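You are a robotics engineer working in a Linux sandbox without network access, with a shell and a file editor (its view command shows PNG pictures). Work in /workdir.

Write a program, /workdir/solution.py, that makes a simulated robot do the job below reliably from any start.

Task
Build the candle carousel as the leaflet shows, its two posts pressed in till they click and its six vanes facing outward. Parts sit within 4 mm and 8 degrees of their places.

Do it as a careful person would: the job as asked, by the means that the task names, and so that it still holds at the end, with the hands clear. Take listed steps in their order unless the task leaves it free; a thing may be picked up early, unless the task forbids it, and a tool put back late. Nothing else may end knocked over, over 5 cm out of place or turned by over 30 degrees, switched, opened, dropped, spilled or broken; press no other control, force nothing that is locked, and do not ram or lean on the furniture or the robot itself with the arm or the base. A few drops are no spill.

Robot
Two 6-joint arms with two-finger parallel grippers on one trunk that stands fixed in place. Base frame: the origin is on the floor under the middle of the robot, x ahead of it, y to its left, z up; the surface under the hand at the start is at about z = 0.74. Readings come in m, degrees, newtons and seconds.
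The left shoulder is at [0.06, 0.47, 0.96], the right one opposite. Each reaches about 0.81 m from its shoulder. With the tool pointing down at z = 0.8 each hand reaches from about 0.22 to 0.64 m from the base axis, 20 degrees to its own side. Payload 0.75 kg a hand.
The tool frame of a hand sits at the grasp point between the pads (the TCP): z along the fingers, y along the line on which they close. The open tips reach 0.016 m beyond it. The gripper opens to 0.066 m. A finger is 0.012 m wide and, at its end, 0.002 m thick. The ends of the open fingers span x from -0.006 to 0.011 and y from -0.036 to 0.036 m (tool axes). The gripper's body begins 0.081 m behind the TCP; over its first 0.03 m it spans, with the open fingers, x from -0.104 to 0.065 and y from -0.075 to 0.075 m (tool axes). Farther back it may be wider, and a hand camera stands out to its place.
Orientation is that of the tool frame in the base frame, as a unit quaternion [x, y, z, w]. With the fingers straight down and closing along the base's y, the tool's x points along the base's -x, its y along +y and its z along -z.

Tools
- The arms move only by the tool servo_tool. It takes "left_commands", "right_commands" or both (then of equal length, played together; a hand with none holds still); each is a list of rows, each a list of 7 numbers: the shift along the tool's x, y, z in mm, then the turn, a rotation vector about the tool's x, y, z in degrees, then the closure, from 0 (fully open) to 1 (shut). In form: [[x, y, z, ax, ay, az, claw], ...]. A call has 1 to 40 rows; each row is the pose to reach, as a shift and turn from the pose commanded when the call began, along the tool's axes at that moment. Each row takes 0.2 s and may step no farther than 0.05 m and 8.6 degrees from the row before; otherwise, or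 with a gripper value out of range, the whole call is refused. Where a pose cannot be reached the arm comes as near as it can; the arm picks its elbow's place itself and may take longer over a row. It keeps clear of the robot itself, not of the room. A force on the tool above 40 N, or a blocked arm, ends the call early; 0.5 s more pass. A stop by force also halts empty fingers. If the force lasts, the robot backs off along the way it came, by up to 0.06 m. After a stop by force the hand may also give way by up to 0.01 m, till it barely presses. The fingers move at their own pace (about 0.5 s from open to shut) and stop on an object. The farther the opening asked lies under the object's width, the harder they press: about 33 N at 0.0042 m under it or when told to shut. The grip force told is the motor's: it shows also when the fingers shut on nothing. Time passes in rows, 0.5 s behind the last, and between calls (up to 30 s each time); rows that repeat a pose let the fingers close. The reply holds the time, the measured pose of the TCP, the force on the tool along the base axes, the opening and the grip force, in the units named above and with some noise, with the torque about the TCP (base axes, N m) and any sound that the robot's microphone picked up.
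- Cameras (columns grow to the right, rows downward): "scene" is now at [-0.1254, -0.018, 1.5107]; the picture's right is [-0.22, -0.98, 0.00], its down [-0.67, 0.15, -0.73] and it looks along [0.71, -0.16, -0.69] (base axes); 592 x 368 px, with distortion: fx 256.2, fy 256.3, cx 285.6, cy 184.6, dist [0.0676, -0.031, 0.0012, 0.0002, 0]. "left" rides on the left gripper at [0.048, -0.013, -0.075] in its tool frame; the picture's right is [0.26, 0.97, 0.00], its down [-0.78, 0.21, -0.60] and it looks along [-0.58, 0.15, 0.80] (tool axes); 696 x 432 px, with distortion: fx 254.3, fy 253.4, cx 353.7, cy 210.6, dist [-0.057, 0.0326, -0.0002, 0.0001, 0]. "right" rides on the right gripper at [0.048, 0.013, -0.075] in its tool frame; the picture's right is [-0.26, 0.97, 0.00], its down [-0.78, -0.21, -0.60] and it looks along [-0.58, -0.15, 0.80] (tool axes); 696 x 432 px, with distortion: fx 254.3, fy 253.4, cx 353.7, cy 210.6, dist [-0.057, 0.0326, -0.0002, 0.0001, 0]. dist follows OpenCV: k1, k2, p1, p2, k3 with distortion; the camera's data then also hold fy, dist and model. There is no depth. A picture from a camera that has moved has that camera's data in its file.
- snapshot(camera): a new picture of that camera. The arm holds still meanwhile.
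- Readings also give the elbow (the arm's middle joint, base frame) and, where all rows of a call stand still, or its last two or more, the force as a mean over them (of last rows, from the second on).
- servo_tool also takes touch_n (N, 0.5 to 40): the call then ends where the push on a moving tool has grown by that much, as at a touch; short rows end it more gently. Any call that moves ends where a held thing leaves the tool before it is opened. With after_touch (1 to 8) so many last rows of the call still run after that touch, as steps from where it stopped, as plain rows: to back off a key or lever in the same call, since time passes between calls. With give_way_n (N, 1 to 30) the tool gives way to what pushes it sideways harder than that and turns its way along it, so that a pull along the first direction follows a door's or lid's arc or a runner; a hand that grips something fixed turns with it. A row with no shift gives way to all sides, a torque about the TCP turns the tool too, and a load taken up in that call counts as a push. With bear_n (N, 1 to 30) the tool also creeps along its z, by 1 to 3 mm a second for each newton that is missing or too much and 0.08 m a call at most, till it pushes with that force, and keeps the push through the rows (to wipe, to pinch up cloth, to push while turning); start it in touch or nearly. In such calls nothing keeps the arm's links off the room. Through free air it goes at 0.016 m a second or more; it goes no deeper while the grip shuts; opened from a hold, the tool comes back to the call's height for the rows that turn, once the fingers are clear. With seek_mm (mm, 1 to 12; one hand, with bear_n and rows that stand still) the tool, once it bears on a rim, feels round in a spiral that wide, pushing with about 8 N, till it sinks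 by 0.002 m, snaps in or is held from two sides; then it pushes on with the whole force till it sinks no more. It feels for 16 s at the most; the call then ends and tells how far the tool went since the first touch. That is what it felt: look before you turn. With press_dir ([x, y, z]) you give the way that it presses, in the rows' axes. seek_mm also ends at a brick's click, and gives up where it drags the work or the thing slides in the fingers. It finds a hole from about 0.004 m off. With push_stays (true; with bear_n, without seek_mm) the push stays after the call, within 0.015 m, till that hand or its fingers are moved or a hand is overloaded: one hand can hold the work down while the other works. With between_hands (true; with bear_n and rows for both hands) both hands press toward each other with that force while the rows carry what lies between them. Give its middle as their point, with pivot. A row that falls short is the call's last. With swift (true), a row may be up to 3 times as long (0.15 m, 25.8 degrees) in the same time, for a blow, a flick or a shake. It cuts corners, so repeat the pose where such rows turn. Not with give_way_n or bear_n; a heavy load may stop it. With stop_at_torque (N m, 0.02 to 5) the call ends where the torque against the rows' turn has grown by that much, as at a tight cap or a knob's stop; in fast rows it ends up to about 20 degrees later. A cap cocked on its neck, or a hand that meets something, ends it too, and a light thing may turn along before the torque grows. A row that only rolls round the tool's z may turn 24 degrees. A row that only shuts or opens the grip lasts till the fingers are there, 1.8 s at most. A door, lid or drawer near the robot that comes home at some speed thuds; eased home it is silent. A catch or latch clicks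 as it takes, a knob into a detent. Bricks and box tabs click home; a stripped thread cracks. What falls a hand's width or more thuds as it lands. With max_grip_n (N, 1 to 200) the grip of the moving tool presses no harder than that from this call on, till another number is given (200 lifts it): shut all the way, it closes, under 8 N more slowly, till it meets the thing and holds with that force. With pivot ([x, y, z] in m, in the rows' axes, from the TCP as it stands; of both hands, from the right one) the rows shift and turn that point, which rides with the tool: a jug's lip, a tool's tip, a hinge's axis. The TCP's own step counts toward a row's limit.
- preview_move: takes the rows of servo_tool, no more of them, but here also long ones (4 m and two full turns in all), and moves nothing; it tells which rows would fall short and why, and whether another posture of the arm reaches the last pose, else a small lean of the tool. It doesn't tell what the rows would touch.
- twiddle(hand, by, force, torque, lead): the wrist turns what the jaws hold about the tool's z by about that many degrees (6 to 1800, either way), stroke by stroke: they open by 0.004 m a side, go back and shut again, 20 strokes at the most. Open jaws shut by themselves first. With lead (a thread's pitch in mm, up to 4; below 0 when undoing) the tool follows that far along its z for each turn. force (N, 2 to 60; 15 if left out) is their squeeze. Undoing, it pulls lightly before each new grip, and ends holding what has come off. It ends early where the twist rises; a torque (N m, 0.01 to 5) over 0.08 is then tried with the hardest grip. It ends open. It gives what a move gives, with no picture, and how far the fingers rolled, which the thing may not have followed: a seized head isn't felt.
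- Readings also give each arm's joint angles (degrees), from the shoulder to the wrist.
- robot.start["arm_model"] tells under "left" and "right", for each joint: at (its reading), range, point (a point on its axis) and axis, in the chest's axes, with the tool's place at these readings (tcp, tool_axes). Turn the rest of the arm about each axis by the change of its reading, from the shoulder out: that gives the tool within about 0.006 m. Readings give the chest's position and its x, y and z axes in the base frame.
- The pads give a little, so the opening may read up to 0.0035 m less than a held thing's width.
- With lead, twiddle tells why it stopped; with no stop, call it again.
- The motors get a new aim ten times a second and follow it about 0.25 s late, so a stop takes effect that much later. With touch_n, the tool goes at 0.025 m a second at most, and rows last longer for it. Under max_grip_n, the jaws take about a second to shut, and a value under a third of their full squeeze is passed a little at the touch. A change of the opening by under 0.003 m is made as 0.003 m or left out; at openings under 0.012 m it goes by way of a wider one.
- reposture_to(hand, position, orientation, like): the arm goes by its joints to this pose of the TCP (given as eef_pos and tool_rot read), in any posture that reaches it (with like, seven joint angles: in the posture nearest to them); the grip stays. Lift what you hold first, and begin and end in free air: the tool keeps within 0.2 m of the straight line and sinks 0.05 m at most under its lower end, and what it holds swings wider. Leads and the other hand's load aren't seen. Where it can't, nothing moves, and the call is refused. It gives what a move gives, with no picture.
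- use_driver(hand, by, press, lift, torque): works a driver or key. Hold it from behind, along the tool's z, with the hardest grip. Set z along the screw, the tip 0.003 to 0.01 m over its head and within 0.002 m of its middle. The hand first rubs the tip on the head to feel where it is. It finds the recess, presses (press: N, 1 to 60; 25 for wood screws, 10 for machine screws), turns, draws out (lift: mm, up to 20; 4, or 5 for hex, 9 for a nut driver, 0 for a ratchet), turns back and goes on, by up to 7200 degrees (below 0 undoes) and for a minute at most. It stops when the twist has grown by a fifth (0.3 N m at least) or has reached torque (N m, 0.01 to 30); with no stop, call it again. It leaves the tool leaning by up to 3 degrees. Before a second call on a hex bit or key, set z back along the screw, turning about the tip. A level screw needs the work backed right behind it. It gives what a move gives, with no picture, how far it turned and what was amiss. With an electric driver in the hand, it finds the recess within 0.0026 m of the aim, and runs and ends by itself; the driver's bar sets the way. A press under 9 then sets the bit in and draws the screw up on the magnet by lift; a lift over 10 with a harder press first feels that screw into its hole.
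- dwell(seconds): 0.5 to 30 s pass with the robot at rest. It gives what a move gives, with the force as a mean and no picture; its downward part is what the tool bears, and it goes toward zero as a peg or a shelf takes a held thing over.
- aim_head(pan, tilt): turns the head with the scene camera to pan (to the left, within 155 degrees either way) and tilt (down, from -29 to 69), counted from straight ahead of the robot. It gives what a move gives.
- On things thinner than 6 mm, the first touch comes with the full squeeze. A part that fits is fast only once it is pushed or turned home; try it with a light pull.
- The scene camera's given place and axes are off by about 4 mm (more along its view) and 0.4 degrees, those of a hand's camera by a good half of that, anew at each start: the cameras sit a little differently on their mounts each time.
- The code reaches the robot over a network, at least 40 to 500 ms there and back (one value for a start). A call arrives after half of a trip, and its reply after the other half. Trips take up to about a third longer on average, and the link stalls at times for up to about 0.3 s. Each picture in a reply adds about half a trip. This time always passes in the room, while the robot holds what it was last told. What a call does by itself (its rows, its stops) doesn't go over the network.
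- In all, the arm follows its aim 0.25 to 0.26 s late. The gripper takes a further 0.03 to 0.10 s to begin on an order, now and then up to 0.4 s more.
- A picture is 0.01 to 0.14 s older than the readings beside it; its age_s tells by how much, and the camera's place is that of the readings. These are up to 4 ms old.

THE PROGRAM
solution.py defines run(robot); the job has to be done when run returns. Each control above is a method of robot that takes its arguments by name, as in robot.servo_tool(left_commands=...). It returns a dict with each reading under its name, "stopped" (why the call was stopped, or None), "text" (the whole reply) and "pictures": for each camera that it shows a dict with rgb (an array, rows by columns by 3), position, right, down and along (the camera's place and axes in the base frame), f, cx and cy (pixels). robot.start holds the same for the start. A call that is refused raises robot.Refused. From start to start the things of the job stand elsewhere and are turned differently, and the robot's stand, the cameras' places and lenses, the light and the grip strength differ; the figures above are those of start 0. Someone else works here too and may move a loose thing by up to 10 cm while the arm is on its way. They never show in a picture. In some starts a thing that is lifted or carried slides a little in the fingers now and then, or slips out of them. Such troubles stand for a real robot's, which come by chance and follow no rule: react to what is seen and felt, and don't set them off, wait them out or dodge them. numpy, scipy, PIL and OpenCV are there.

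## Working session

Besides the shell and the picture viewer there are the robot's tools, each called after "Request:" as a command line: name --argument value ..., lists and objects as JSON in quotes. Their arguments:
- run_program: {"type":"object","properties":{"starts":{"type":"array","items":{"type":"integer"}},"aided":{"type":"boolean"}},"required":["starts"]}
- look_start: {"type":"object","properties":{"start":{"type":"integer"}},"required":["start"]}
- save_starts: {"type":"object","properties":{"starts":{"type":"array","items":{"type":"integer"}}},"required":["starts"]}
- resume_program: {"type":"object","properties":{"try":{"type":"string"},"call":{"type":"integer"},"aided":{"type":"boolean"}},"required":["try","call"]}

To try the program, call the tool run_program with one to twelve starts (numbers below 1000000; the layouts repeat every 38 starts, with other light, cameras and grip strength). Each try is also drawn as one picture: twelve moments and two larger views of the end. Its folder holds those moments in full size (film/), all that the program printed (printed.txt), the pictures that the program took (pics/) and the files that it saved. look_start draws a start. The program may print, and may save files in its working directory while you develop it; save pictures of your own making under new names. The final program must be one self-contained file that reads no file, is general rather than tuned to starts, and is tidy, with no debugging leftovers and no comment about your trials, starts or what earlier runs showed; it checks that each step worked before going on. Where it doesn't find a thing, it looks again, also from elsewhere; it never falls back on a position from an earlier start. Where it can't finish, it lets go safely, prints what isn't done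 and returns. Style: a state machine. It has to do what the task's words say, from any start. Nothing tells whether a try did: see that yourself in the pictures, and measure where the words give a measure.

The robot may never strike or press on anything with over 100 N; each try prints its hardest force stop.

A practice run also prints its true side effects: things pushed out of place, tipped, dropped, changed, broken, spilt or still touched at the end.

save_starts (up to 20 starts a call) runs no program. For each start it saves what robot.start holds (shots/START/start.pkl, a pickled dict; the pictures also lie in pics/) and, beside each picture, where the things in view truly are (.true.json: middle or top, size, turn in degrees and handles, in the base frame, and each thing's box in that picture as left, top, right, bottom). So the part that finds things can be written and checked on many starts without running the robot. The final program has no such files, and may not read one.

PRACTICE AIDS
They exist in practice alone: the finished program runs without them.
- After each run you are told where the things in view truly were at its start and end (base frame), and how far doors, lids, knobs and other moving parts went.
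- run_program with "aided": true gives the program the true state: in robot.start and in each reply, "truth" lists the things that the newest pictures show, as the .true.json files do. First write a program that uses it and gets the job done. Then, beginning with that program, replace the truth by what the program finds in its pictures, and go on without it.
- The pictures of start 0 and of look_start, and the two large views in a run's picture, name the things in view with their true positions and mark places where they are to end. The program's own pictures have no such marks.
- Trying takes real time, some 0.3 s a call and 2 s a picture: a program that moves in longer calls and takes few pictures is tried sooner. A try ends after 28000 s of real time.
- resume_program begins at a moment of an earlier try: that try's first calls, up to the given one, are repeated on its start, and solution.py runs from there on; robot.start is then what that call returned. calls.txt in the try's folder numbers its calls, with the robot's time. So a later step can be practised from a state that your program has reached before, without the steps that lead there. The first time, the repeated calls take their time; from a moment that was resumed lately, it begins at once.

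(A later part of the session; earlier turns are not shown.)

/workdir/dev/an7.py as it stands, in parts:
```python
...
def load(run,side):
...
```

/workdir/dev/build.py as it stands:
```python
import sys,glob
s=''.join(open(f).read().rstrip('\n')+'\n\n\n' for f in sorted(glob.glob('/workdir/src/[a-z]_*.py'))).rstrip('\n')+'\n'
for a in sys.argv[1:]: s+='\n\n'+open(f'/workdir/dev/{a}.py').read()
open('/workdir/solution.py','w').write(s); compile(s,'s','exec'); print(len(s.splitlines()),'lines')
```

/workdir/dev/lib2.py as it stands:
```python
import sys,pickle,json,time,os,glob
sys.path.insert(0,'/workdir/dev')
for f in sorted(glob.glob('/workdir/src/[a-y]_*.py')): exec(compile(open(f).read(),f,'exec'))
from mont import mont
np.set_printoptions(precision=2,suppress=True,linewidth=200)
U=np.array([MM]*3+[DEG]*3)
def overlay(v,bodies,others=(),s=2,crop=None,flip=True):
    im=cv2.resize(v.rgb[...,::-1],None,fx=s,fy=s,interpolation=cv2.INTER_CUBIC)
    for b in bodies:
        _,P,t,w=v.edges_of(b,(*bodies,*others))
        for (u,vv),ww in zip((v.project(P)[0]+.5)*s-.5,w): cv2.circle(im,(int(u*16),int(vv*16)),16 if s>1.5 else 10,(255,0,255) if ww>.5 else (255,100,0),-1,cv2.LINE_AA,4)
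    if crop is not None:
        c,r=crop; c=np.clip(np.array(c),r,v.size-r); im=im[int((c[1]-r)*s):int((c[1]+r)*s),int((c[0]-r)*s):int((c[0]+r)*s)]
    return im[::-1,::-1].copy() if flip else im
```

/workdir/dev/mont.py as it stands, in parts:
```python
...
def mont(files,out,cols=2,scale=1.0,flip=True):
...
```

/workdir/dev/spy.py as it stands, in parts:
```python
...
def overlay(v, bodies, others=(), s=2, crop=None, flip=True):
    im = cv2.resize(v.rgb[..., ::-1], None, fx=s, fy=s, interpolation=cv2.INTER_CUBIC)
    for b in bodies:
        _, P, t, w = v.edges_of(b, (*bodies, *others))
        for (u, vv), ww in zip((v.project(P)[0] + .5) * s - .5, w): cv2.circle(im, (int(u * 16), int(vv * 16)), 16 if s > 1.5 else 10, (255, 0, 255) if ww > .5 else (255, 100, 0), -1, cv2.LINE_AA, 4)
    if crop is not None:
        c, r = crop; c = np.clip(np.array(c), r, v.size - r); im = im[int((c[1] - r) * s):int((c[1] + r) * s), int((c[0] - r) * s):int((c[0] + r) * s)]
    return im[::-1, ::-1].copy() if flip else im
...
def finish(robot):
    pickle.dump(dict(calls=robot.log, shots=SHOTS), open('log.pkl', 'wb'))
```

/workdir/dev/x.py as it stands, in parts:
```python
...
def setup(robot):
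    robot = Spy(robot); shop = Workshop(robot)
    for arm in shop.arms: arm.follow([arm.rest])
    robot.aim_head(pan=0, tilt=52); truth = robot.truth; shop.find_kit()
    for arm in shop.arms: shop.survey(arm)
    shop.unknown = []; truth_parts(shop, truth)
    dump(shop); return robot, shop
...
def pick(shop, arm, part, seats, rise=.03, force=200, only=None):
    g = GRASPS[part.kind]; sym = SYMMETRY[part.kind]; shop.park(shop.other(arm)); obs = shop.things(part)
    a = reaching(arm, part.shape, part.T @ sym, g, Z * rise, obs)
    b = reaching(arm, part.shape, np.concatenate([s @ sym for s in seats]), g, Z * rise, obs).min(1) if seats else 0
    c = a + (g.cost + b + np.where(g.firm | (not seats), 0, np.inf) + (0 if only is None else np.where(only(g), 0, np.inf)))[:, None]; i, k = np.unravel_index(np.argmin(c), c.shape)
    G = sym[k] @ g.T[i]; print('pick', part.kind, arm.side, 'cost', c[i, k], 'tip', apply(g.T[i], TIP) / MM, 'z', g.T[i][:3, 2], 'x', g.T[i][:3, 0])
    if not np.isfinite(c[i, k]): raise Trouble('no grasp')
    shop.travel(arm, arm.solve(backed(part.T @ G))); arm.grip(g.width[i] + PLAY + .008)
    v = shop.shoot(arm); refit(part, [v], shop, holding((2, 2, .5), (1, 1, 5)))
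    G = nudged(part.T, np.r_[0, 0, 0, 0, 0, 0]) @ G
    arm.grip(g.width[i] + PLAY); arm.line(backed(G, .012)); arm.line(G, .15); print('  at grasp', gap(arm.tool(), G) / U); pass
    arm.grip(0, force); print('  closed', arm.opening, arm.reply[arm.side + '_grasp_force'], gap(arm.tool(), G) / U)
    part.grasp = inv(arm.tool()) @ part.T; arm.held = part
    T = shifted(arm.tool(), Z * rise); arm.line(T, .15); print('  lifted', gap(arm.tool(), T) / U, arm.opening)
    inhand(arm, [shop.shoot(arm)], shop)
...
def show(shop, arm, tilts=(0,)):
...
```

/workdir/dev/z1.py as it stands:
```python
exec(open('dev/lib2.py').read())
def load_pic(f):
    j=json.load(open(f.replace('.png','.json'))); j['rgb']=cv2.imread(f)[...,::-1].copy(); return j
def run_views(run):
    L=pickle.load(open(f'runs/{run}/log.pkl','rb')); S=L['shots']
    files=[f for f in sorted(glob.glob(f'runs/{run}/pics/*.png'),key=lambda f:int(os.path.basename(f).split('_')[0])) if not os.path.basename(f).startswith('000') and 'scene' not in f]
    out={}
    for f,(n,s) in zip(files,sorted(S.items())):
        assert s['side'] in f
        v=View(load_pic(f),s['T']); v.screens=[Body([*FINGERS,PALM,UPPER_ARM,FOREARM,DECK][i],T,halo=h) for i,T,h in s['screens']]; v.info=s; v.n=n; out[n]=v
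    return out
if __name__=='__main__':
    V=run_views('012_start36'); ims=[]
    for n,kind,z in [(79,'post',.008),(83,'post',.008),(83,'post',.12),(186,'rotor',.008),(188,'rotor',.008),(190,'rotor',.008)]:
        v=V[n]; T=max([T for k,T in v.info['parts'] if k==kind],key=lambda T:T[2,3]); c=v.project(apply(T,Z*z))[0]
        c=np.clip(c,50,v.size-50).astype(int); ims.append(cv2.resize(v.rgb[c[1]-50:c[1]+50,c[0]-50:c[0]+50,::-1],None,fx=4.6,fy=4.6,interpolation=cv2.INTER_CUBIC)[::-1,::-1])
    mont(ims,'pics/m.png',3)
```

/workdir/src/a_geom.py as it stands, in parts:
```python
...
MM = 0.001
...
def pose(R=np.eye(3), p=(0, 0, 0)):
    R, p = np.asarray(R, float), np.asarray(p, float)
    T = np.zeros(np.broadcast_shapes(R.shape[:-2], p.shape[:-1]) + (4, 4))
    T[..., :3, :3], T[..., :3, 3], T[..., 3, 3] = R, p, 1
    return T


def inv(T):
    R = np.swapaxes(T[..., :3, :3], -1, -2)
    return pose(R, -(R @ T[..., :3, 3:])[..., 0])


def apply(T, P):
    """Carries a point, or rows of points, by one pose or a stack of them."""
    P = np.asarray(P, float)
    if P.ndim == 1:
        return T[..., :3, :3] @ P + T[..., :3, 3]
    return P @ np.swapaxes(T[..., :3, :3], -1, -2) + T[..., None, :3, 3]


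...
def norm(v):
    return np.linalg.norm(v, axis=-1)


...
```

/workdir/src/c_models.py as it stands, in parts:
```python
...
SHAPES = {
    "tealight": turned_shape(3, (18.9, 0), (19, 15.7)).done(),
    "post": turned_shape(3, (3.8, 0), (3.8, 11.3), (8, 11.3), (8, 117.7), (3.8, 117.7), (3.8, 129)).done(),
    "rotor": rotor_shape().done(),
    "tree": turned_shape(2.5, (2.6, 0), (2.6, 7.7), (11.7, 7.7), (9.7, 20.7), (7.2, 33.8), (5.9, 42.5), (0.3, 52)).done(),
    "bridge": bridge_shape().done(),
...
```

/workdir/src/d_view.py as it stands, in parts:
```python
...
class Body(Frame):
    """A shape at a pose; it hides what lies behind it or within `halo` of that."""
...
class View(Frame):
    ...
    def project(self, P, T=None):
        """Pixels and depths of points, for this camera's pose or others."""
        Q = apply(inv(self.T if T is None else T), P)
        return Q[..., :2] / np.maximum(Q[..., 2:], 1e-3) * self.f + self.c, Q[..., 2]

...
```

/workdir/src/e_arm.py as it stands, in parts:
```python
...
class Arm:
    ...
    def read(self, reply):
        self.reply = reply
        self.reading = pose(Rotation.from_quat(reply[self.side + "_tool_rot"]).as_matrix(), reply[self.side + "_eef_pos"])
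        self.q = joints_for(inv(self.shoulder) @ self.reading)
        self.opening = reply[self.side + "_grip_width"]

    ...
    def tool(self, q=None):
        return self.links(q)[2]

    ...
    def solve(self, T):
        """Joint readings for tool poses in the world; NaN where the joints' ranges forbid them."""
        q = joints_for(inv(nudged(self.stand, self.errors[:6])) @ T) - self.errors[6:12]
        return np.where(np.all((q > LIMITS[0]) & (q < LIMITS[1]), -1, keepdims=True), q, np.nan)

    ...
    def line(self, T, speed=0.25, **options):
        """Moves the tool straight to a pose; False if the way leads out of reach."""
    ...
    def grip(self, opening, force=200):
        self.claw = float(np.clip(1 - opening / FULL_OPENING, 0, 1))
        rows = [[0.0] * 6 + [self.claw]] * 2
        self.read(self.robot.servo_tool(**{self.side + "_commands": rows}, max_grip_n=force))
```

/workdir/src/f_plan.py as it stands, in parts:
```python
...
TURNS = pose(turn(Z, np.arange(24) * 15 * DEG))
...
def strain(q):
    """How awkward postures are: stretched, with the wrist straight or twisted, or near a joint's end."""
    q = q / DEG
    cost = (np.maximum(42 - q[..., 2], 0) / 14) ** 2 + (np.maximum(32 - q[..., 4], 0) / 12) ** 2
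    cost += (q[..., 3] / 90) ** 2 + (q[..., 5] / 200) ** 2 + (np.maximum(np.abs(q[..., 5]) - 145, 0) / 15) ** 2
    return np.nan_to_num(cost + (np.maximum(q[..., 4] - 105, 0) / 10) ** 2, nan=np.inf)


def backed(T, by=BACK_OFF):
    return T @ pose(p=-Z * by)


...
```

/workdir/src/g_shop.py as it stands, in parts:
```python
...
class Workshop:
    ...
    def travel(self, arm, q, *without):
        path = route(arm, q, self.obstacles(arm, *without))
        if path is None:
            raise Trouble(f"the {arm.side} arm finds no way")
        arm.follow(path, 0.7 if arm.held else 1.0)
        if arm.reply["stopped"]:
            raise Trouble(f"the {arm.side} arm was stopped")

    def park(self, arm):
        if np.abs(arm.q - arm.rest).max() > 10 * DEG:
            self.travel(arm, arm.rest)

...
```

Request:
run_program --starts '[0,1,3,9,10,13,14,16,30,32]' --aided true

```text
start 0: the program ran to its end; ended at 60 s after 38 calls; force stops 0; side effects: none; picture: runs/017_start0/film.png
truly, at the start (base frame, m): red tealight middle [0.34, -0.117, 0.757], turned -122.0 degrees; red tealight middle [0.314, 0.007, 0.757], turned -6.0 degrees; red tealight middle [0.34, 0.222, 0.757], turned -90.0 degrees; red tealight middle [0.338, 0.283, 0.757], turned -96.0 degrees; carousel rotor middle [0.492, 0.284, 0.829], turned 26.0 degrees; little tree middle [0.58, 0.157, 0.784], turned -90.0 degrees; little tree middle [0.58, 0.107, 0.784], turned -90.0 degrees; bridge bar middle [0.59, -0.283, 0.765], turned -90.0 degrees; vane hub middle [0.439, 0.127, 0.768], turned 90.0 degrees; carousel vane middle [0.371, -0.208, 0.767], turned 0.0 degrees; carousel vane middle [0.29, -0.362, 0.754], turned 102.0 degrees; carousel vane middle [0.396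, -0.378, 0.761], turned -104.0 degrees; carousel vane middle [0.309, -0.053, 0.754], turned -177.0 degrees; carousel vane middle [0.525, -0.261, 0.761], turned -34.0 degrees; carousel vane middle [0.464, -0.375, 0.761], turned 135.0 degrees; carousel post middle [0.58, 0.262, 0.817], turned -90.0 degrees
truly, at the end (base frame, m): red tealight middle [0.34, -0.117, 0.757], turned -122.0 degrees; red tealight middle [0.314, 0.007, 0.757], turned -6.0 degrees; red tealight middle [0.34, 0.222, 0.757], turned -90.0 degrees; red tealight middle [0.338, 0.283, 0.757], turned -96.0 degrees; carousel rotor middle [0.492, 0.284, 0.829], turned 26.0 degrees; little tree middle [0.58, 0.157, 0.784], turned -90.0 degrees; little tree middle [0.58, 0.107, 0.784], turned -90.0 degrees; bridge bar middle [0.59, -0.283, 0.765], turned -90.0 degrees; vane hub middle [0.439, 0.127, 0.768], turned 90.0 degrees; carousel vane middle [0.371, -0.208, 0.767], turned 0.0 degrees; carousel vane middle [0.29, -0.362, 0.754], turned 102.0 degrees; carousel vane middle [0.396, -0.378, 0.761], turned -104.0 degrees; carousel vane middle [0.309, -0.053, 0.754], turned -177.0 degrees; carousel vane middle [0.525, -0.261, 0.761], turned -34.0 degrees; carousel vane middle [0.464, -0.375, 0.761], turned 135.0 degrees; carousel post middle [0.58, 0.262, 0.817], turned -90.0 degrees
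True [(8, np.float64(1.01)), (7, np.float64(0.86))]
state 38 t=59.9

start 1: the program ran to its end; ended at 56 s after 38 calls; force stops 0; side effects: none; picture: runs/017_start1/film.png
truly, at the start (base frame, m): red tealight middle [0.48, 0.177, 0.757], turned 83.0 degrees; red tealight middle [0.335, 0.319, 0.757], turned 109.0 degrees; red tealight middle [0.498, 0.362, 0.748], turned -93.0 degrees; red tealight middle [0.408, 0.168, 0.757], turned 31.0 degrees; carousel rotor middle [0.417, 0.259, 0.829], turned 91.0 degrees; little tree middle [0.58, 0.207, 0.784], turned -90.0 degrees; little tree middle [0.58, 0.157, 0.784], turned -90.0 degrees; bridge bar middle [0.59, -0.233, 0.765], turned -90.0 degrees; vane hub middle [0.684, 0.276, 0.768], turned -56.0 degrees; carousel vane middle [0.425, -0.215, 0.771], turned 6.0 degrees; carousel vane middle [0.332, -0.251, 0.76], turned -163.0 degrees; carousel vane middle [0.365, -0.049, 0.761], turned -91.0 degrees; carousel vane middle [0.491, -0.405, 0.754], turned -144.0 degrees; carousel vane middle [0.313, -0.009, 0.761], turned -95.0 degrees; carousel vane middle [0.298, -0.352, 0.762], turned 155.0 degrees; carousel post middle [0.58, 0.312, 0.817], turned -90.0 degrees
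truly, at the end (base frame, m): red tealight middle [0.48, 0.177, 0.757], turned 83.0 degrees; red tealight middle [0.335, 0.319, 0.757], turned 109.0 degrees; red tealight middle [0.498, 0.362, 0.748], turned -93.0 degrees; red tealight middle [0.408, 0.168, 0.757], turned 31.0 degrees; carousel rotor middle [0.417, 0.259, 0.829], turned 91.0 degrees; little tree middle [0.58, 0.207, 0.784], turned -90.0 degrees; little tree middle [0.58, 0.157, 0.784], turned -90.0 degrees; bridge bar middle [0.59, -0.233, 0.765], turned -90.0 degrees; vane hub middle [0.684, 0.276, 0.768], turned -56.0 degrees; carousel vane middle [0.425, -0.215, 0.771], turned 6.0 degrees; carousel vane middle [0.332, -0.251, 0.76], turned -163.0 degrees; carousel vane middle [0.365, -0.049, 0.761], turned -91.0 degrees; carousel vane middle [0.491, -0.405, 0.754], turned -144.0 degrees; carousel vane middle [0.313, -0.009, 0.761], turned -95.0 degrees; carousel vane middle [0.298, -0.352, 0.762], turned 155.0 degrees; carousel post middle [0.58, 0.312, 0.817], turned -90.0 degrees
True [(8, np.float64(0.87)), (7, np.float64(1.12))]
state 38 t=56.3

start 3: the program ran to its end; ended at 56 s after 38 calls; force stops 0; side effects: none; picture: runs/017_start3/film.png
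truly, at the start (base frame, m): red tealight middle [0.326, -0.09, 0.757], turned 85.0 degrees; red tealight middle [0.323, 0.116, 0.757], turned -141.0 degrees; red tealight middle [0.42, 0.106, 0.757], turned -95.0 degrees; red tealight middle [0.321, -0.026, 0.757], turned -140.0 degrees; carousel rotor middle [0.472, 0.234, 0.814], turned -33.0 degrees; little tree middle [0.58, 0.057, 0.784], turned -90.0 degrees; little tree middle [0.58, 0.007, 0.784], turned -90.0 degrees; bridge bar middle [0.59, -0.383, 0.765], turned -90.0 degrees; vane hub middle [0.495, 0.017, 0.768], turned -90.0 degrees; carousel vane middle [0.392, -0.33, 0.761], turned 123.0 degrees; carousel vane middle [0.341, -0.222, 0.761], turned -128.0 degrees; carousel vane middle [0.322, -0.383, 0.764], turned -64.0 degrees; carousel vane middle [0.689, -0.439, 0.761], turned -71.0 degrees; carousel vane middle [0.332, -0.507, 0.755], turned 33.0 degrees; carousel vane middle [0.513, -0.462, 0.761], turned -143.0 degrees; carousel post middle [0.58, 0.162, 0.817], turned -90.0 degrees
truly, at the end (base frame, m): red tealight middle [0.326, -0.09, 0.757], turned 85.0 degrees; red tealight middle [0.323, 0.116, 0.757], turned -141.0 degrees; red tealight middle [0.42, 0.106, 0.757], turned -95.0 degrees; red tealight middle [0.321, -0.026, 0.757], turned -140.0 degrees; carousel rotor middle [0.472, 0.234, 0.814], turned -33.0 degrees; little tree middle [0.58, 0.057, 0.784], turned -90.0 degrees; little tree middle [0.58, 0.007, 0.784], turned -90.0 degrees; bridge bar middle [0.59, -0.383, 0.765], turned -90.0 degrees; vane hub middle [0.495, 0.017, 0.768], turned -90.0 degrees; carousel vane middle [0.392, -0.33, 0.761], turned 123.0 degrees; carousel vane middle [0.341, -0.222, 0.761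], turned -128.0 degrees; carousel vane middle [0.322, -0.383, 0.764], turned -64.0 degrees; carousel vane middle [0.689, -0.439, 0.761], turned -71.0 degrees; carousel vane middle [0.332, -0.507, 0.755], turned 33.0 degrees; carousel vane middle [0.513, -0.462, 0.761], turned -143.0 degrees; carousel post middle [0.58, 0.162, 0.817], turned -90.0 degrees
True [(8, np.float64(1.31)), (7, np.float64(0.82))]
state 38 t=55.7

start 9: the program ran to its end; ended at 72 s after 38 calls; force stops 0; side effects: none; picture: runs/017_start9/film.png
truly, at the start (base frame, m): red tealight middle [0.34, 0.002, 0.757], turned -21.0 degrees; red tealight middle [0.309, 0.261, 0.748], turned 93.0 degrees; red tealight middle [0.304, 0.201, 0.757], turned -71.0 degrees; red tealight middle [0.681, 0.152, 0.757], turned -39.0 degrees; carousel rotor middle [0.475, 0.182, 0.829], turned -90.0 degrees; little tree middle [0.58, 0.107, 0.784], turned -90.0 degrees; little tree middle [0.58, 0.057, 0.784], turned -90.0 degrees; bridge bar middle [0.59, -0.333, 0.765], turned -90.0 degrees; vane hub middle [0.435, 0.069, 0.768], turned 152.0 degrees; carousel vane middle [0.491, -0.468, 0.754], turned -60.0 degrees; carousel vane middle [0.42, -0.265, 0.763], turned -54.0 degrees; carousel vane middle [0.322, -0.193, 0.761], turned 114.0 degrees; carousel vane middle [0.527, -0.226, 0.761], turned -5.0 degrees; carousel vane middle [0.514, -0.326, 0.761], turned 13.0 degrees; carousel vane middle [0.4, -0.472, 0.75], turned 14.0 degrees; carousel post middle [0.58, 0.212, 0.817], turned -90.0 degrees
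truly, at the end (base frame, m): red tealight middle [0.34, 0.002, 0.757], turned -21.0 degrees; red tealight middle [0.309, 0.261, 0.748], turned 93.0 degrees; red tealight middle [0.304, 0.201, 0.757], turned -71.0 degrees; red tealight middle [0.681, 0.152, 0.757], turned -39.0 degrees; carousel rotor middle [0.475, 0.182, 0.829], turned -90.0 degrees; little tree middle [0.58, 0.107, 0.784], turned -90.0 degrees; little tree middle [0.58, 0.057, 0.784], turned -90.0 degrees; bridge bar middle [0.59, -0.333, 0.765], turned -90.0 degrees; vane hub middle [0.435, 0.069, 0.768], turned 152.0 degrees; carousel vane middle [0.491, -0.468, 0.754], turned -60.0 degrees; carousel vane middle [0.42, -0.265, 0.763], turned -54.0 degrees; carousel vane middle [0.322, -0.193, 0.761], turned 114.0 degrees; carousel vane middle [0.527, -0.226, 0.761], turned -5.0 degrees; carousel vane middle [0.514, -0.326, 0.761], turned 13.0 degrees; carousel vane middle [0.4, -0.472, 0.75], turned 14.0 degrees; carousel post middle [0.58, 0.212, 0.817], turned -90.0 degrees
True [(8, np.float64(1.13)), (7, np.float64(0.88))]
state 38 t=72.1

start 10: the program ran to its end; ended at 57 s after 38 calls; force stops 0; side effects: none; picture: runs/017_start10/film.png
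truly, at the start (base frame, m): red tealight middle [0.361, 0.196, 0.756], turned 130.0 degrees; red tealight middle [0.316, 0.026, 0.757], turned 136.0 degrees; red tealight middle [0.407, 0.055, 0.757], turned -48.0 degrees; red tealight middle [0.32, -0.195, 0.757], turned 18.0 degrees; carousel rotor middle [0.669, 0.152, 0.829], turned -103.0 degrees; little tree middle [0.58, 0.057, 0.784], turned -90.0 degrees; little tree middle [0.58, 0.007, 0.784], turned -90.0 degrees; bridge bar middle [0.59, -0.383, 0.765], turned -90.0 degrees; vane hub middle [0.495, 0.017, 0.768], turned -90.0 degrees; carousel vane middle [0.313, -0.291, 0.761], turned -95.0 degrees; carousel vane middle [0.342, -0.381, 0.761], turned -31.0 degrees; carousel vane middle [0.408, -0.488, 0.761], turned -29.0 degrees; carousel vane middle [0.49, -0.301, 0.758], turned 79.0 degrees; carousel vane middle [0.673, -0.436, 0.761], turned -49.0 degrees; carousel vane middle [0.428, -0.406, 0.772], turned 2.0 degrees; carousel post middle [0.58, 0.162, 0.817], turned -90.0 degrees
truly, at the end (base frame, m): red tealight middle [0.361, 0.196, 0.756], turned 130.0 degrees; red tealight middle [0.316, 0.026, 0.757], turned 136.0 degrees; red tealight middle [0.407, 0.055, 0.757], turned -48.0 degrees; red tealight middle [0.32, -0.195, 0.757], turned 18.0 degrees; carousel rotor middle [0.669, 0.152, 0.829], turned -103.0 degrees; little tree middle [0.58, 0.057, 0.784], turned -90.0 degrees; little tree middle [0.58, 0.007, 0.784], turned -90.0 degrees; bridge bar middle [0.59, -0.383, 0.765], turned -90.0 degrees; vane hub middle [0.495, 0.017, 0.768], turned -90.0 degrees; carousel vane middle [0.313, -0.291, 0.761], turned -95.0 degrees; carousel vane middle [0.342, -0.381, 0.761], turned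 -31.0 degrees; carousel vane middle [0.408, -0.488, 0.761], turned -29.0 degrees; carousel vane middle [0.49, -0.301, 0.758], turned 79.0 degrees; carousel vane middle [0.673, -0.436, 0.761], turned -49.0 degrees; carousel vane middle [0.428, -0.406, 0.772], turned 2.0 degrees; carousel post middle [0.58, 0.162, 0.817], turned -90.0 degrees
True [(8, np.float64(1.36)), (7, np.float64(0.84))]
state 38 t=57.5

start 13: the program ran to its end; ended at 59 s after 38 calls; force stops 0; side effects: none; picture: runs/017_start13/film.png
truly, at the start (base frame, m): red tealight middle [0.321, -0.038, 0.757], turned -94.0 degrees; red tealight middle [0.321, 0.304, 0.753], turned 110.0 degrees; red tealight middle [0.325, 0.036, 0.757], turned -23.0 degrees; red tealight middle [0.333, -0.1, 0.757], turned 145.0 degrees; carousel rotor middle [0.449, 0.284, 0.829], turned -162.0 degrees; little tree middle [0.58, 0.157, 0.784], turned -90.0 degrees; little tree middle [0.58, 0.107, 0.784], turned -90.0 degrees; bridge bar middle [0.59, -0.283, 0.765], turned -90.0 degrees; vane hub middle [0.441, 0.149, 0.768], turned 67.0 degrees; carousel vane middle [0.327, -0.244, 0.759], turned 166.0 degrees; carousel vane middle [0.285, -0.412, 0.747], turned -75.0 degrees; carousel vane middle [0.367, -0.382, 0.759], turned 144.0 degrees; carousel vane middle [0.486, -0.208, 0.767], turned 0.0 degrees; carousel vane middle [0.498, -0.34, 0.761], turned -155.0 degrees; carousel vane middle [0.48, -0.428, 0.749], turned -26.0 degrees; carousel post middle [0.58, 0.262, 0.817], turned -90.0 degrees
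truly, at the end (base frame, m): red tealight middle [0.321, -0.038, 0.757], turned -94.0 degrees; red tealight middle [0.321, 0.304, 0.753], turned 110.0 degrees; red tealight middle [0.325, 0.036, 0.757], turned -23.0 degrees; red tealight middle [0.333, -0.1, 0.757], turned 145.0 degrees; carousel rotor middle [0.449, 0.284, 0.829], turned -162.0 degrees; little tree middle [0.58, 0.157, 0.784], turned -90.0 degrees; little tree middle [0.58, 0.107, 0.784], turned -90.0 degrees; bridge bar middle [0.59, -0.283, 0.765], turned -90.0 degrees; vane hub middle [0.441, 0.149, 0.768], turned 67.0 degrees; carousel vane middle [0.327, -0.244, 0.759], turned 166.0 degrees; carousel vane middle [0.285, -0.412, 0.747], turned -75.0 degrees; carousel vane middle [0.367, -0.382, 0.759], turned 144.0 degrees; carousel vane middle [0.486, -0.208, 0.767], turned 0.0 degrees; carousel vane middle [0.498, -0.34, 0.761], turned -155.0 degrees; carousel vane middle [0.48, -0.428, 0.749], turned -26.0 degrees; carousel post middle [0.58, 0.262, 0.817], turned -90.0 degrees
True [(8, np.float64(0.99)), (7, np.float64(0.94))]
state 38 t=59.2

start 14: the program ran to its end; ended at 66 s after 38 calls; force stops 0; side effects: none; picture: runs/017_start14/film.png
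truly, at the start (base frame, m): red tealight middle [0.329, 0.207, 0.757], turned -2.0 degrees; red tealight middle [0.304, 0.038, 0.757], turned -23.0 degrees; red tealight middle [0.351, 0.362, 0.757], turned -111.0 degrees; red tealight middle [0.658, 0.296, 0.757], turned -129.0 degrees; carousel rotor middle [0.492, 0.418, 0.815], turned 127.0 degrees; little tree middle [0.58, 0.257, 0.784], turned -90.0 degrees; little tree middle [0.58, 0.207, 0.784], turned -90.0 degrees; bridge bar middle [0.59, -0.183, 0.765], turned -90.0 degrees; vane hub middle [0.459, 0.226, 0.768], turned -80.0 degrees; carousel vane middle [0.517, -0.311, 0.755], turned 40.0 degrees; carousel vane middle [0.299, -0.203, 0.762], turned 45.0 degrees; carousel vane middle [0.415, -0.268, 0.763], turned 7.0 degrees; carousel vane middle [0.519, -0.141, 0.761], turned -34.0 degrees; carousel vane middle [0.511, -0.234, 0.761], turned 172.0 degrees; carousel vane middle [0.332, -0.113, 0.76], turned 159.0 degrees; carousel post middle [0.58, 0.362, 0.817], turned -90.0 degrees
truly, at the end (base frame, m): red tealight middle [0.329, 0.207, 0.757], turned -2.0 degrees; red tealight middle [0.304, 0.038, 0.757], turned -23.0 degrees; red tealight middle [0.351, 0.362, 0.757], turned -111.0 degrees; red tealight middle [0.658, 0.296, 0.757], turned -129.0 degrees; carousel rotor middle [0.492, 0.418, 0.815], turned 127.0 degrees; little tree middle [0.58, 0.257, 0.784], turned -90.0 degrees; little tree middle [0.58, 0.207, 0.784], turned -90.0 degrees; bridge bar middle [0.59, -0.183, 0.765], turned -90.0 degrees; vane hub middle [0.459, 0.226, 0.768], turned -80.0 degrees; carousel vane middle [0.517, -0.311, 0.755], turned 40.0 degrees; carousel vane middle [0.299, -0.203, 0.762], turned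 45.0 degrees; carousel vane middle [0.415, -0.268, 0.763], turned 7.0 degrees; carousel vane middle [0.519, -0.141, 0.761], turned -34.0 degrees; carousel vane middle [0.511, -0.234, 0.761], turned 172.0 degrees; carousel vane middle [0.332, -0.113, 0.76], turned 159.0 degrees; carousel post middle [0.58, 0.362, 0.817], turned -90.0 degrees
True [(8, np.float64(0.85)), (7, np.float64(0.98))]
state 38 t=65.8

start 16: the program ran to its end; ended at 59 s after 38 calls; force stops 0; side effects: none; picture: runs/017_start16/film.png
truly, at the start (base frame, m): red tealight middle [0.315, 0.409, 0.753], turned -55.0 degrees; red tealight middle [0.335, 0.247, 0.757], turned -90.0 degrees; red tealight middle [0.505, 0.265, 0.757], turned 17.0 degrees; red tealight middle [0.684, 0.31, 0.757], turned -90.0 degrees; carousel rotor middle [0.491, 0.38, 0.829], turned -112.0 degrees; little tree middle [0.58, 0.257, 0.784], turned -90.0 degrees; little tree middle [0.58, 0.207, 0.784], turned -90.0 degrees; bridge bar middle [0.59, -0.183, 0.765], turned -90.0 degrees; vane hub middle [0.418, 0.25, 0.768], turned -83.0 degrees; carousel vane middle [0.659, -0.22, 0.761], turned 11.0 degrees; carousel vane middle [0.371, -0.173, 0.767], turned 0.0 degrees; carousel vane middle [0.334, -0.326, 0.756], turned -96.0 degrees; carousel vane middle [0.486, -0.108, 0.767], turned 0.0 degrees; carousel vane middle [0.467, -0.194, 0.765], turned 154.0 degrees; carousel vane middle [0.456, -0.331, 0.754], turned 180.0 degrees; carousel post middle [0.58, 0.362, 0.817], turned -90.0 degrees
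truly, at the end (base frame, m): red tealight middle [0.315, 0.409, 0.753], turned -55.0 degrees; red tealight middle [0.335, 0.247, 0.757], turned -90.0 degrees; red tealight middle [0.505, 0.265, 0.757], turned 17.0 degrees; red tealight middle [0.684, 0.31, 0.757], turned -90.0 degrees; carousel rotor middle [0.491, 0.38, 0.829], turned -112.0 degrees; little tree middle [0.58, 0.257, 0.784], turned -90.0 degrees; little tree middle [0.58, 0.207, 0.784], turned -90.0 degrees; bridge bar middle [0.59, -0.183, 0.765], turned -90.0 degrees; vane hub middle [0.418, 0.25, 0.768], turned -83.0 degrees; carousel vane middle [0.659, -0.22, 0.761], turned 11.0 degrees; carousel vane middle [0.371, -0.173, 0.767], turned 0.0 degrees; carousel vane middle [0.334, -0.326, 0.756], turned -96.0 degrees; carousel vane middle [0.486, -0.108, 0.767], turned 0.0 degrees; carousel vane middle [0.467, -0.194, 0.765], turned 154.0 degrees; carousel vane middle [0.456, -0.331, 0.754], turned 180.0 degrees; carousel post middle [0.58, 0.362, 0.817], turned -90.0 degrees
True [(8, np.float64(0.88)), (7, np.float64(1.02))]
state 38 t=59.0

start 30: the program ran to its end; ended at 65 s after 38 calls; force stops 0; side effects: none; picture: runs/017_start30/film.png
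truly, at the start (base frame, m): red tealight middle [0.328, 0.133, 0.757], turned -143.0 degrees; red tealight middle [0.302, 0.202, 0.757], turned -71.0 degrees; red tealight middle [0.343, 0.407, 0.753], turned -159.0 degrees; red tealight middle [0.33, 0.021, 0.757], turned -39.0 degrees; carousel rotor middle [0.464, 0.383, 0.829], turned 0.0 degrees; little tree middle [0.58, 0.257, 0.784], turned -90.0 degrees; little tree middle [0.58, 0.207, 0.784], turned -90.0 degrees; bridge bar middle [0.59, -0.183, 0.765], turned -90.0 degrees; vane hub middle [0.438, 0.225, 0.768], turned -163.0 degrees; carousel vane middle [0.35, -0.1, 0.76], turned -33.0 degrees; carousel vane middle [0.292, -0.163, 0.755], turned 14.0 degrees; carousel vane middle [0.496, -0.252, 0.77], turned 170.0 degrees; carousel vane middle [0.618, -0.317, 0.753], turned -5.0 degrees; carousel vane middle [0.442, -0.162, 0.763], turned -76.0 degrees; carousel vane middle [0.433, -0.317, 0.756], turned -176.0 degrees; carousel post middle [0.58, 0.362, 0.817], turned -90.0 degrees
truly, at the end (base frame, m): red tealight middle [0.328, 0.133, 0.757], turned -143.0 degrees; red tealight middle [0.302, 0.202, 0.757], turned -71.0 degrees; red tealight middle [0.343, 0.407, 0.753], turned -159.0 degrees; red tealight middle [0.33, 0.021, 0.757], turned -39.0 degrees; carousel rotor middle [0.464, 0.383, 0.829], turned 0.0 degrees; little tree middle [0.58, 0.257, 0.784], turned -90.0 degrees; little tree middle [0.58, 0.207, 0.784], turned -90.0 degrees; bridge bar middle [0.59, -0.183, 0.765], turned -90.0 degrees; vane hub middle [0.438, 0.225, 0.768], turned -163.0 degrees; carousel vane middle [0.35, -0.1, 0.76], turned -33.0 degrees; carousel vane middle [0.292, -0.163, 0.755], turned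 14.0 degrees; carousel vane middle [0.496, -0.252, 0.77], turned 170.0 degrees; carousel vane middle [0.618, -0.317, 0.753], turned -5.0 degrees; carousel vane middle [0.442, -0.162, 0.763], turned -76.0 degrees; carousel vane middle [0.433, -0.317, 0.756], turned -176.0 degrees; carousel post middle [0.58, 0.362, 0.817], turned -90.0 degrees
True [(8, np.float64(0.88)), (7, np.float64(1.04))]
state 38 t=65.2

start 32: the program ran to its end; ended at 66 s after 38 calls; force stops 0; side effects: none; picture: runs/017_start32/film.png
truly, at the start (base frame, m): red tealight middle [0.382, 0.203, 0.757], turned -123.0 degrees; red tealight middle [0.305, 0.242, 0.757], turned 1.0 degrees; red tealight middle [0.305, 0.021, 0.757], turned 158.0 degrees; red tealight middle [0.319, 0.094, 0.757], turned 168.0 degrees; carousel rotor middle [0.417, 0.355, 0.829], turned -15.0 degrees; little tree middle [0.58, 0.257, 0.784], turned -90.0 degrees; little tree middle [0.58, 0.207, 0.784], turned -90.0 degrees; bridge bar middle [0.59, -0.183, 0.765], turned -90.0 degrees; vane hub middle [0.495, 0.217, 0.768], turned -90.0 degrees; carousel vane middle [0.371, -0.108, 0.767], turned 0.0 degrees; carousel vane middle [0.322, -0.202, 0.768], turned -11.0 degrees; carousel vane middle [0.304, -0.108, 0.761], turned -87.0 degrees; carousel vane middle [0.349, -0.356, 0.752], turned 171.0 degrees; carousel vane middle [0.427, -0.18, 0.773], turned -48.0 degrees; carousel vane middle [0.487, -0.266, 0.759], turned 1.0 degrees; carousel post middle [0.58, 0.362, 0.817], turned -90.0 degrees
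truly, at the end (base frame, m): red tealight middle [0.382, 0.203, 0.757], turned -123.0 degrees; red tealight middle [0.305, 0.242, 0.757], turned 1.0 degrees; red tealight middle [0.305, 0.021, 0.757], turned 158.0 degrees; red tealight middle [0.319, 0.094, 0.757], turned 168.0 degrees; carousel rotor middle [0.417, 0.355, 0.829], turned -15.0 degrees; little tree middle [0.58, 0.257, 0.784], turned -90.0 degrees; little tree middle [0.58, 0.207, 0.784], turned -90.0 degrees; bridge bar middle [0.59, -0.183, 0.765], turned -90.0 degrees; vane hub middle [0.495, 0.217, 0.768], turned -90.0 degrees; carousel vane middle [0.371, -0.108, 0.767], turned 0.0 degrees; carousel vane middle [0.322, -0.202, 0.768], turned -11.0 degrees; carousel vane middle [0.304, -0.108, 0.761], turned -87.0 degrees; carousel vane middle [0.349, -0.356, 0.752], turned 171.0 degrees; carousel vane middle [0.427, -0.18, 0.773], turned -48.0 degrees; carousel vane middle [0.487, -0.266, 0.759], turned 1.0 degrees; carousel post middle [0.58, 0.362, 0.817], turned -90.0 degrees
True [(8, np.float64(0.84)), (7, np.float64(0.97))]
state 38 t=65.6
```

```bash
cd /workdir; cat > dev/e6.py <<'EOF'
def shows(robot, shop, jobs):
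    L, R = shop.arms; of = lambda k: [p for p in shop.parts if p.kind == k]
    for a, kind, at, tilts in jobs:
        arm = shop.arms[a]
        try:
            p = of(kind)[0]; home = p.T.copy(); pick(shop, arm, p, [], .035 if kind == 'rotor' else .03); show(shop, arm, tilts)
            T = np.array([pose(s[:3, :3], (at[0] * MM, at[1] * MM, .03)) @ inv(p.grasp) for s in TURNS]); q = arm.solve(T); c = strain(q)
            if np.isfinite(c.min()): shop.travel(arm, q[np.argmin(c)])
        except Trouble as e: print('trouble', e)
        arm.grip(.066); shop.parts.remove(p); arm.held = None; arm.line(backed(arm.tool())); shop.park(arm)
def run(robot):
    try:
        robot, shop = setup(robot)
        shows(robot, shop, ((0, 'tree', (-130, 120), (0, 70)), (0, 'hub', (-100, 220), (0, 80)), (1, 'bridge', (50, -120), (80,))) if shop.base.T[1, 3] > 0 else
              ((1, 'vane', (-20, -50), (0, 80)), (0, 'post', (-150, 150), (60,)), (0, 'rotor', (0, 0), (50,))))
    except Exception: traceback.print_exc(file=__import__('sys').stdout)
    finish(robot)
EOF
sed -i "s/print('  at grasp', gap(arm.tool(), G) \/ U); pass/pass/; s/; print('  lifted', gap(arm.tool(), T) \/ U, arm.opening)//; s/; print('  closed', arm.opening, arm.reply\[arm.side + '_grasp_force'\], gap(arm.tool(), G) \/ U)//" dev/x.py; python dev/build.py spy x e6
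```

```text
1286 lines
```

Request:
run_program --starts '[36,11]' --aided true

```text
start 36: the program ran to its end; ended at 303 s after 122 calls; force stops 0; side effects: none; picture: runs/018_start36/film.png
truly, at the start (base frame, m): red tealight middle [0.333, -0.104, 0.757], turned -159.0 degrees; red tealight middle [0.314, 0.023, 0.757], turned -106.0 degrees; red tealight middle [0.316, 0.15, 0.757], turned 57.0 degrees; red tealight middle [0.402, 0.132, 0.757], turned -90.0 degrees; carousel rotor middle [0.475, 0.232, 0.829], turned -90.0 degrees; little tree middle [0.58, 0.157, 0.784], turned -90.0 degrees; little tree middle [0.58, 0.107, 0.784], turned -90.0 degrees; bridge bar middle [0.59, -0.283, 0.765], turned -90.0 degrees; vane hub middle [0.495, 0.117, 0.768], turned -90.0 degrees; carousel vane middle [0.371, -0.208, 0.767], turned 0.0 degrees; carousel vane middle [0.371, -0.273, 0.767], turned 0.0 degrees; carousel vane middle [0.424, -0.333, 0.771], turned -3.0 degrees; carousel vane middle [0.486, -0.208, 0.767], turned 0.0 degrees; carousel vane middle [0.468, -0.294, 0.765], turned 163.0 degrees; carousel vane middle [0.334, -0.418, 0.754], turned -1.0 degrees; carousel post middle [0.58, 0.262, 0.817], turned -90.0 degrees
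truly, at the end (base frame, m): red tealight middle [0.333, -0.104, 0.757], turned -159.0 degrees; red tealight middle [0.314, 0.023, 0.757], turned -106.0 degrees; red tealight middle [0.316, 0.15, 0.757], turned 57.0 degrees; red tealight middle [0.402, 0.132, 0.757], turned -90.0 degrees; carousel rotor middle [0.475, 0.232, 0.829], turned -90.0 degrees; little tree middle [0.352, 0.061, 0.775], turned -180.0 degrees; little tree middle [0.58, 0.107, 0.784], turned -90.0 degrees; bridge bar middle [0.528, -0.167, 0.772], turned -160.0 degrees; vane hub middle [0.467, 0.106, 0.768], turned -88.0 degrees; carousel vane middle [0.371, -0.208, 0.767], turned 0.0 degrees; carousel vane middle [0.371, -0.273, 0.767], turned 0.0 degrees; carousel vane middle [0.424, -0.333, 0.771], turned -3.0 degrees; carousel vane middle [0.486, -0.207, 0.768], turned 2.0 degrees; carousel vane middle [0.468, -0.295, 0.766], turned 163.0 degrees; carousel vane middle [0.334, -0.418, 0.754], turned -1.0 degrees; carousel post middle [0.58, 0.262, 0.817], turned -90.0 degrees
state 38 t=70.7
pick tree left cost 0.3605958539663273 tip [ 1.71  0.   19.3 ] z [ 0.34  0.   -0.94] x [-0.94  0.   -0.34]
  fit tree n=[41] moved [-0.47 -0.25  0.02  0.07  0.05  0.  ] sd [0.47 0.42 0.47 0.7  0.75 5.  ] agree 0.84 56
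  inhand tree n=[47] slid [ 0.24 -0.27  0.42] [ 0.41  0.3  -0.2 ] sd [0.51 0.49 0.94 1.55 1.76 2.  ] agree 0.79 45 open 0.0173
  inhand tree n=[49, 51, 53, 55, 58] slid [ 0.29 -0.16 -0.63] [-0.03 -2.4  -0.07] sd [0.38 0.4  0.19 0.73 0.71 1.98] agree 0.39 218 open 0.0173
  inhand tree n=[61, 63, 65, 67, 69] slid [ 0.23 -0.3  -0.64] [ 0.23 -2.32 -0.23] sd [0.21 0.24 0.35 0.76 1.84 0.84] agree 0.62 210 open 0.0173
pick hub left cost 0.0008324535094767967 tip [ 0.  0. 19.] z [ 0.  0. -1.] x [-1.  0.  0.]
  fit hub n=[77] moved [ 0.27  0.02 -0.24 -0.04 -0.1  -0.  ] sd [0.24 0.2  0.36 0.61 0.59 0.54] agree 0.95 130
  inhand hub n=[83] slid [-0.66  0.02  0.33] [-0.16 -1.48  0.18] sd [0.43 0.36 0.89 1.89 1.79 1.14] agree 0.20 70 open 0.0
  inhand hub n=[85, 87, 89, 91, 93] slid [-1.04 -0.29 -0.21] [ 0.29  0.34 -0.54] sd [0.29 0.27 0.24 0.67 0.99 0.56] agree 0.16 352 open 0.0
pick bridge right cost 0.19244528226644286 tip [0.  0.  2.4] z [ 0.  0. -1.] x [-0. -1.  0.]
  fit bridge n=[101] moved [-0.16 -0.08 -0.01  0.02 -0.05 -0.07] sd [0.14 0.46 0.46 0.48 0.9  0.18] agree 0.96 103
  inhand bridge n=[107] slid [-2.01  1.68  2.85] [ 0.54 -1.49 -0.7 ] sd [0.35 0.79 1.15 0.67 1.6  0.28] agree 0.79 88 open 0.023
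  inhand bridge n=[109, 111, 113, 115, 117] slid [ 1.52  0.96 -2.62] [-0.26  1.44  0.59] sd [0.25 0.2  0.19 0.51 0.26 0.35] agree 0.73 388 open 0.023

start 11: the program ran to its end; ended at 262 s after 109 calls; force stops 0; side effects: none; picture: runs/018_start11/film.png
truly, at the start (base frame, m): red tealight middle [0.315, -0.043, 0.757], turned -78.0 degrees; red tealight middle [0.327, 0.298, 0.757], turned 40.0 degrees; red tealight middle [0.32, 0.022, 0.757], turned -22.0 degrees; red tealight middle [0.379, 0.398, 0.755], turned -47.0 degrees; carousel rotor middle [0.672, 0.34, 0.829], turned -168.0 degrees; little tree middle [0.58, 0.257, 0.784], turned -90.0 degrees; little tree middle [0.58, 0.207, 0.784], turned -90.0 degrees; bridge bar middle [0.59, -0.183, 0.765], turned -90.0 degrees; vane hub middle [0.431, 0.243, 0.768], turned 141.0 degrees; carousel vane middle [0.37, -0.307, 0.754], turned 18.0 degrees; carousel vane middle [0.371, -0.173, 0.767], turned 0.0 degrees; carousel vane middle [0.371, -0.238, 0.767], turned 0.0 degrees; carousel vane middle [0.486, -0.108, 0.767], turned 0.0 degrees; carousel vane middle [0.372, -0.123, 0.772], turned 154.0 degrees; carousel vane middle [0.517, -0.226, 0.761], turned 2.0 degrees; carousel post middle [0.58, 0.362, 0.817], turned -90.0 degrees
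truly, at the end (base frame, m): red tealight middle [0.315, -0.043, 0.757], turned -78.0 degrees; red tealight middle [0.327, 0.298, 0.757], turned 40.0 degrees; red tealight middle [0.32, 0.022, 0.757], turned -22.0 degrees; red tealight middle [0.379, 0.399, 0.755], turned -47.0 degrees; carousel rotor middle [0.486, 0.01, 0.841], turned 167.0 degrees; little tree middle [0.58, 0.257, 0.784], turned -90.0 degrees; little tree middle [0.58, 0.207, 0.784], turned -90.0 degrees; bridge bar middle [0.59, -0.183, 0.765], turned -90.0 degrees; vane hub middle [0.431, 0.243, 0.768], turned 141.0 degrees; carousel vane middle [0.37, -0.307, 0.754], turned 18.0 degrees; carousel vane middle [0.363, 0.079, 0.761], turned -97.0 degrees; carousel vane middle [0.371, -0.238, 0.767], turned 0.0 degrees; carousel vane middle [0.486, -0.108, 0.767], turned 0.0 degrees; carousel vane middle [0.372, -0.122, 0.772], turned 153.0 degrees; carousel vane middle [0.517, -0.226, 0.761], turned 2.0 degrees; carousel post middle [0.331, 0.191, 0.813], turned -120.0 degrees
state 38 t=71.9
pick vane right cost 0.09430646070868995 tip [ 0.  0. 23.] z [ 0.  0. -1.] x [-1.  0.  0.]
  fit vane n=[41] moved [ 0.55 -0.03 -0.06  0.24  0.45  0.38] sd [0.43 0.51 0.48 0.85 0.54 0.52] agree 0.85 86
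  inhand vane n=[47] slid [-0.15 -0.04 -0.28] [ 0.48  0.18 -0.44] sd [0.74 0.6  1.37 1.34 0.87 0.57] agree 0.88 42 open 0.0109
  inhand vane n=[49, 51, 53, 55, 57] slid [ 0.16  0.98 -1.42] [-3.11  0.58 -1.1 ] sd [0.15 0.23 0.19 0.56 0.27 0.35] agree 0.58 421 open 0.0109
   [59] servo_tool: heard: thud
pick post left cost 0.000729564806544091 tip [ 0.  0. 79.] z [ 0.  0. -1.] x [-1.  0.  0.]
  fit post n=[64] moved [-0.26  0.16 -0.01 -0.16 -0.09  0.  ] sd [0.79 0.53 0.48 0.3  0.42 5.  ] agree 0.66 96
  inhand post n=[70] slid [ 0.67  0.97 -0.15] [ 0.64 -0.24  0.26] sd [0.78 0.38 0.8  0.21 0.58 2.  ] agree 0.69 86 open 0.0143
  inhand post n=[72, 74, 76, 78, 80] slid [ 0.26 -0.09 -0.72] [-0.31 -0.35 -0.05] sd [0.18 0.23 0.21 0.17 1.72 1.01] agree 0.65 366 open 0.0143
pick rotor left cost 0.07092081636697758 tip [ 2.05  0.   79.36] z [ 0.34  0.   -0.94] x [-0.94  0.   -0.34]
  fit rotor n=[88] moved [ 0.19  0.19 -0.11 -0.09 -0.11  0.17] sd [0.34 0.21 0.36 0.15 0.47 0.79] agree 0.81 161
  inhand rotor n=[94] slid [-0.25 -0.3   0.38] [-0.21  0.14  0.34] sd [0.33 0.18 0.37 0.11 0.41 0.7 ] agree 0.87 130 open 0.0126
  inhand rotor n=[96, 98, 100, 102, 104] slid [ 0.36 -0.39  0.04] [1.5  0.23 1.11] sd [0.17 0.15 0.12 0.18 0.66 0.54] agree 0.47 540 open 0.0126
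```

```bash
cd /workdir; cat > dev/z2.py <<'EOF'
__name__='z'; exec(open('dev/z1.py').read())
def crops(run,items,r=50,s=3.4,dots=False):
    V=run_views(run); ims=[]
    for n,kind,p in items:
        v=V[n]; T=min([T for k,T in v.info['parts'] if k==kind],key=lambda T:-T[2,3] if T[2,3]>.04 else norm(T[:3,3]-v.info['tool'][:3,3])); c=v.project(apply(T,np.array(p)*MM))[0]
        im=overlay(v,[Body(SHAPES[kind],T)] if dots else [],s=s,crop=(c,r)); cv2.putText(im,str(n),(3,12),0,.5,(255,0,255)); ims.append(im)
    return ims
if len(sys.argv)>1:
    mont(eval(sys.argv[1]),'pics/m.png',int(sys.argv[2]))
EOF
python dev/z2.py "crops('018_start36',[(n,'tree',(0,0,24)) for n in (49,51,53,55,58,63,65,67,69)],55,3.1)+crops('018_start36',[(n,'hub',(0,0,20)) for n in (77,83)],80,2.1)" 4; python - <<'EOF'
import pickle
for n,name,kw,r in pickle.load(open('/workdir/runs/018_start36/log.pkl','rb'))['calls']:
    if 77<n<85 and name!='snapshot': print(n,r['left_eef_pos'],r['left_grip_width'],r['left_grasp_force'],r['left_contact_force'])
EOF
```

```text
78 [0.5013, 0.1129, 0.831] 0.0299 0.1 [-4.9, 3.9, 1.7]
79 [0.4955, 0.1112, 0.797] 0.0299 0.1 [2.7, 0.1, 2.2]
80 [0.4975, 0.112, 0.7893] 0.0299 0.1 [2.7, -1.7, 7.1]
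81 [0.4955, 0.1137, 0.7833] 0.0 25.3 [1.0, -1.5, 2.8]
82 [0.4928, 0.1155, 0.8042] 0.0 26.0 [-0.2, -0.5, -4.5]
84 [0.3739, -0.0478, 0.981] 0.0 26.0 [9.6, -7.8, -2.3]
```

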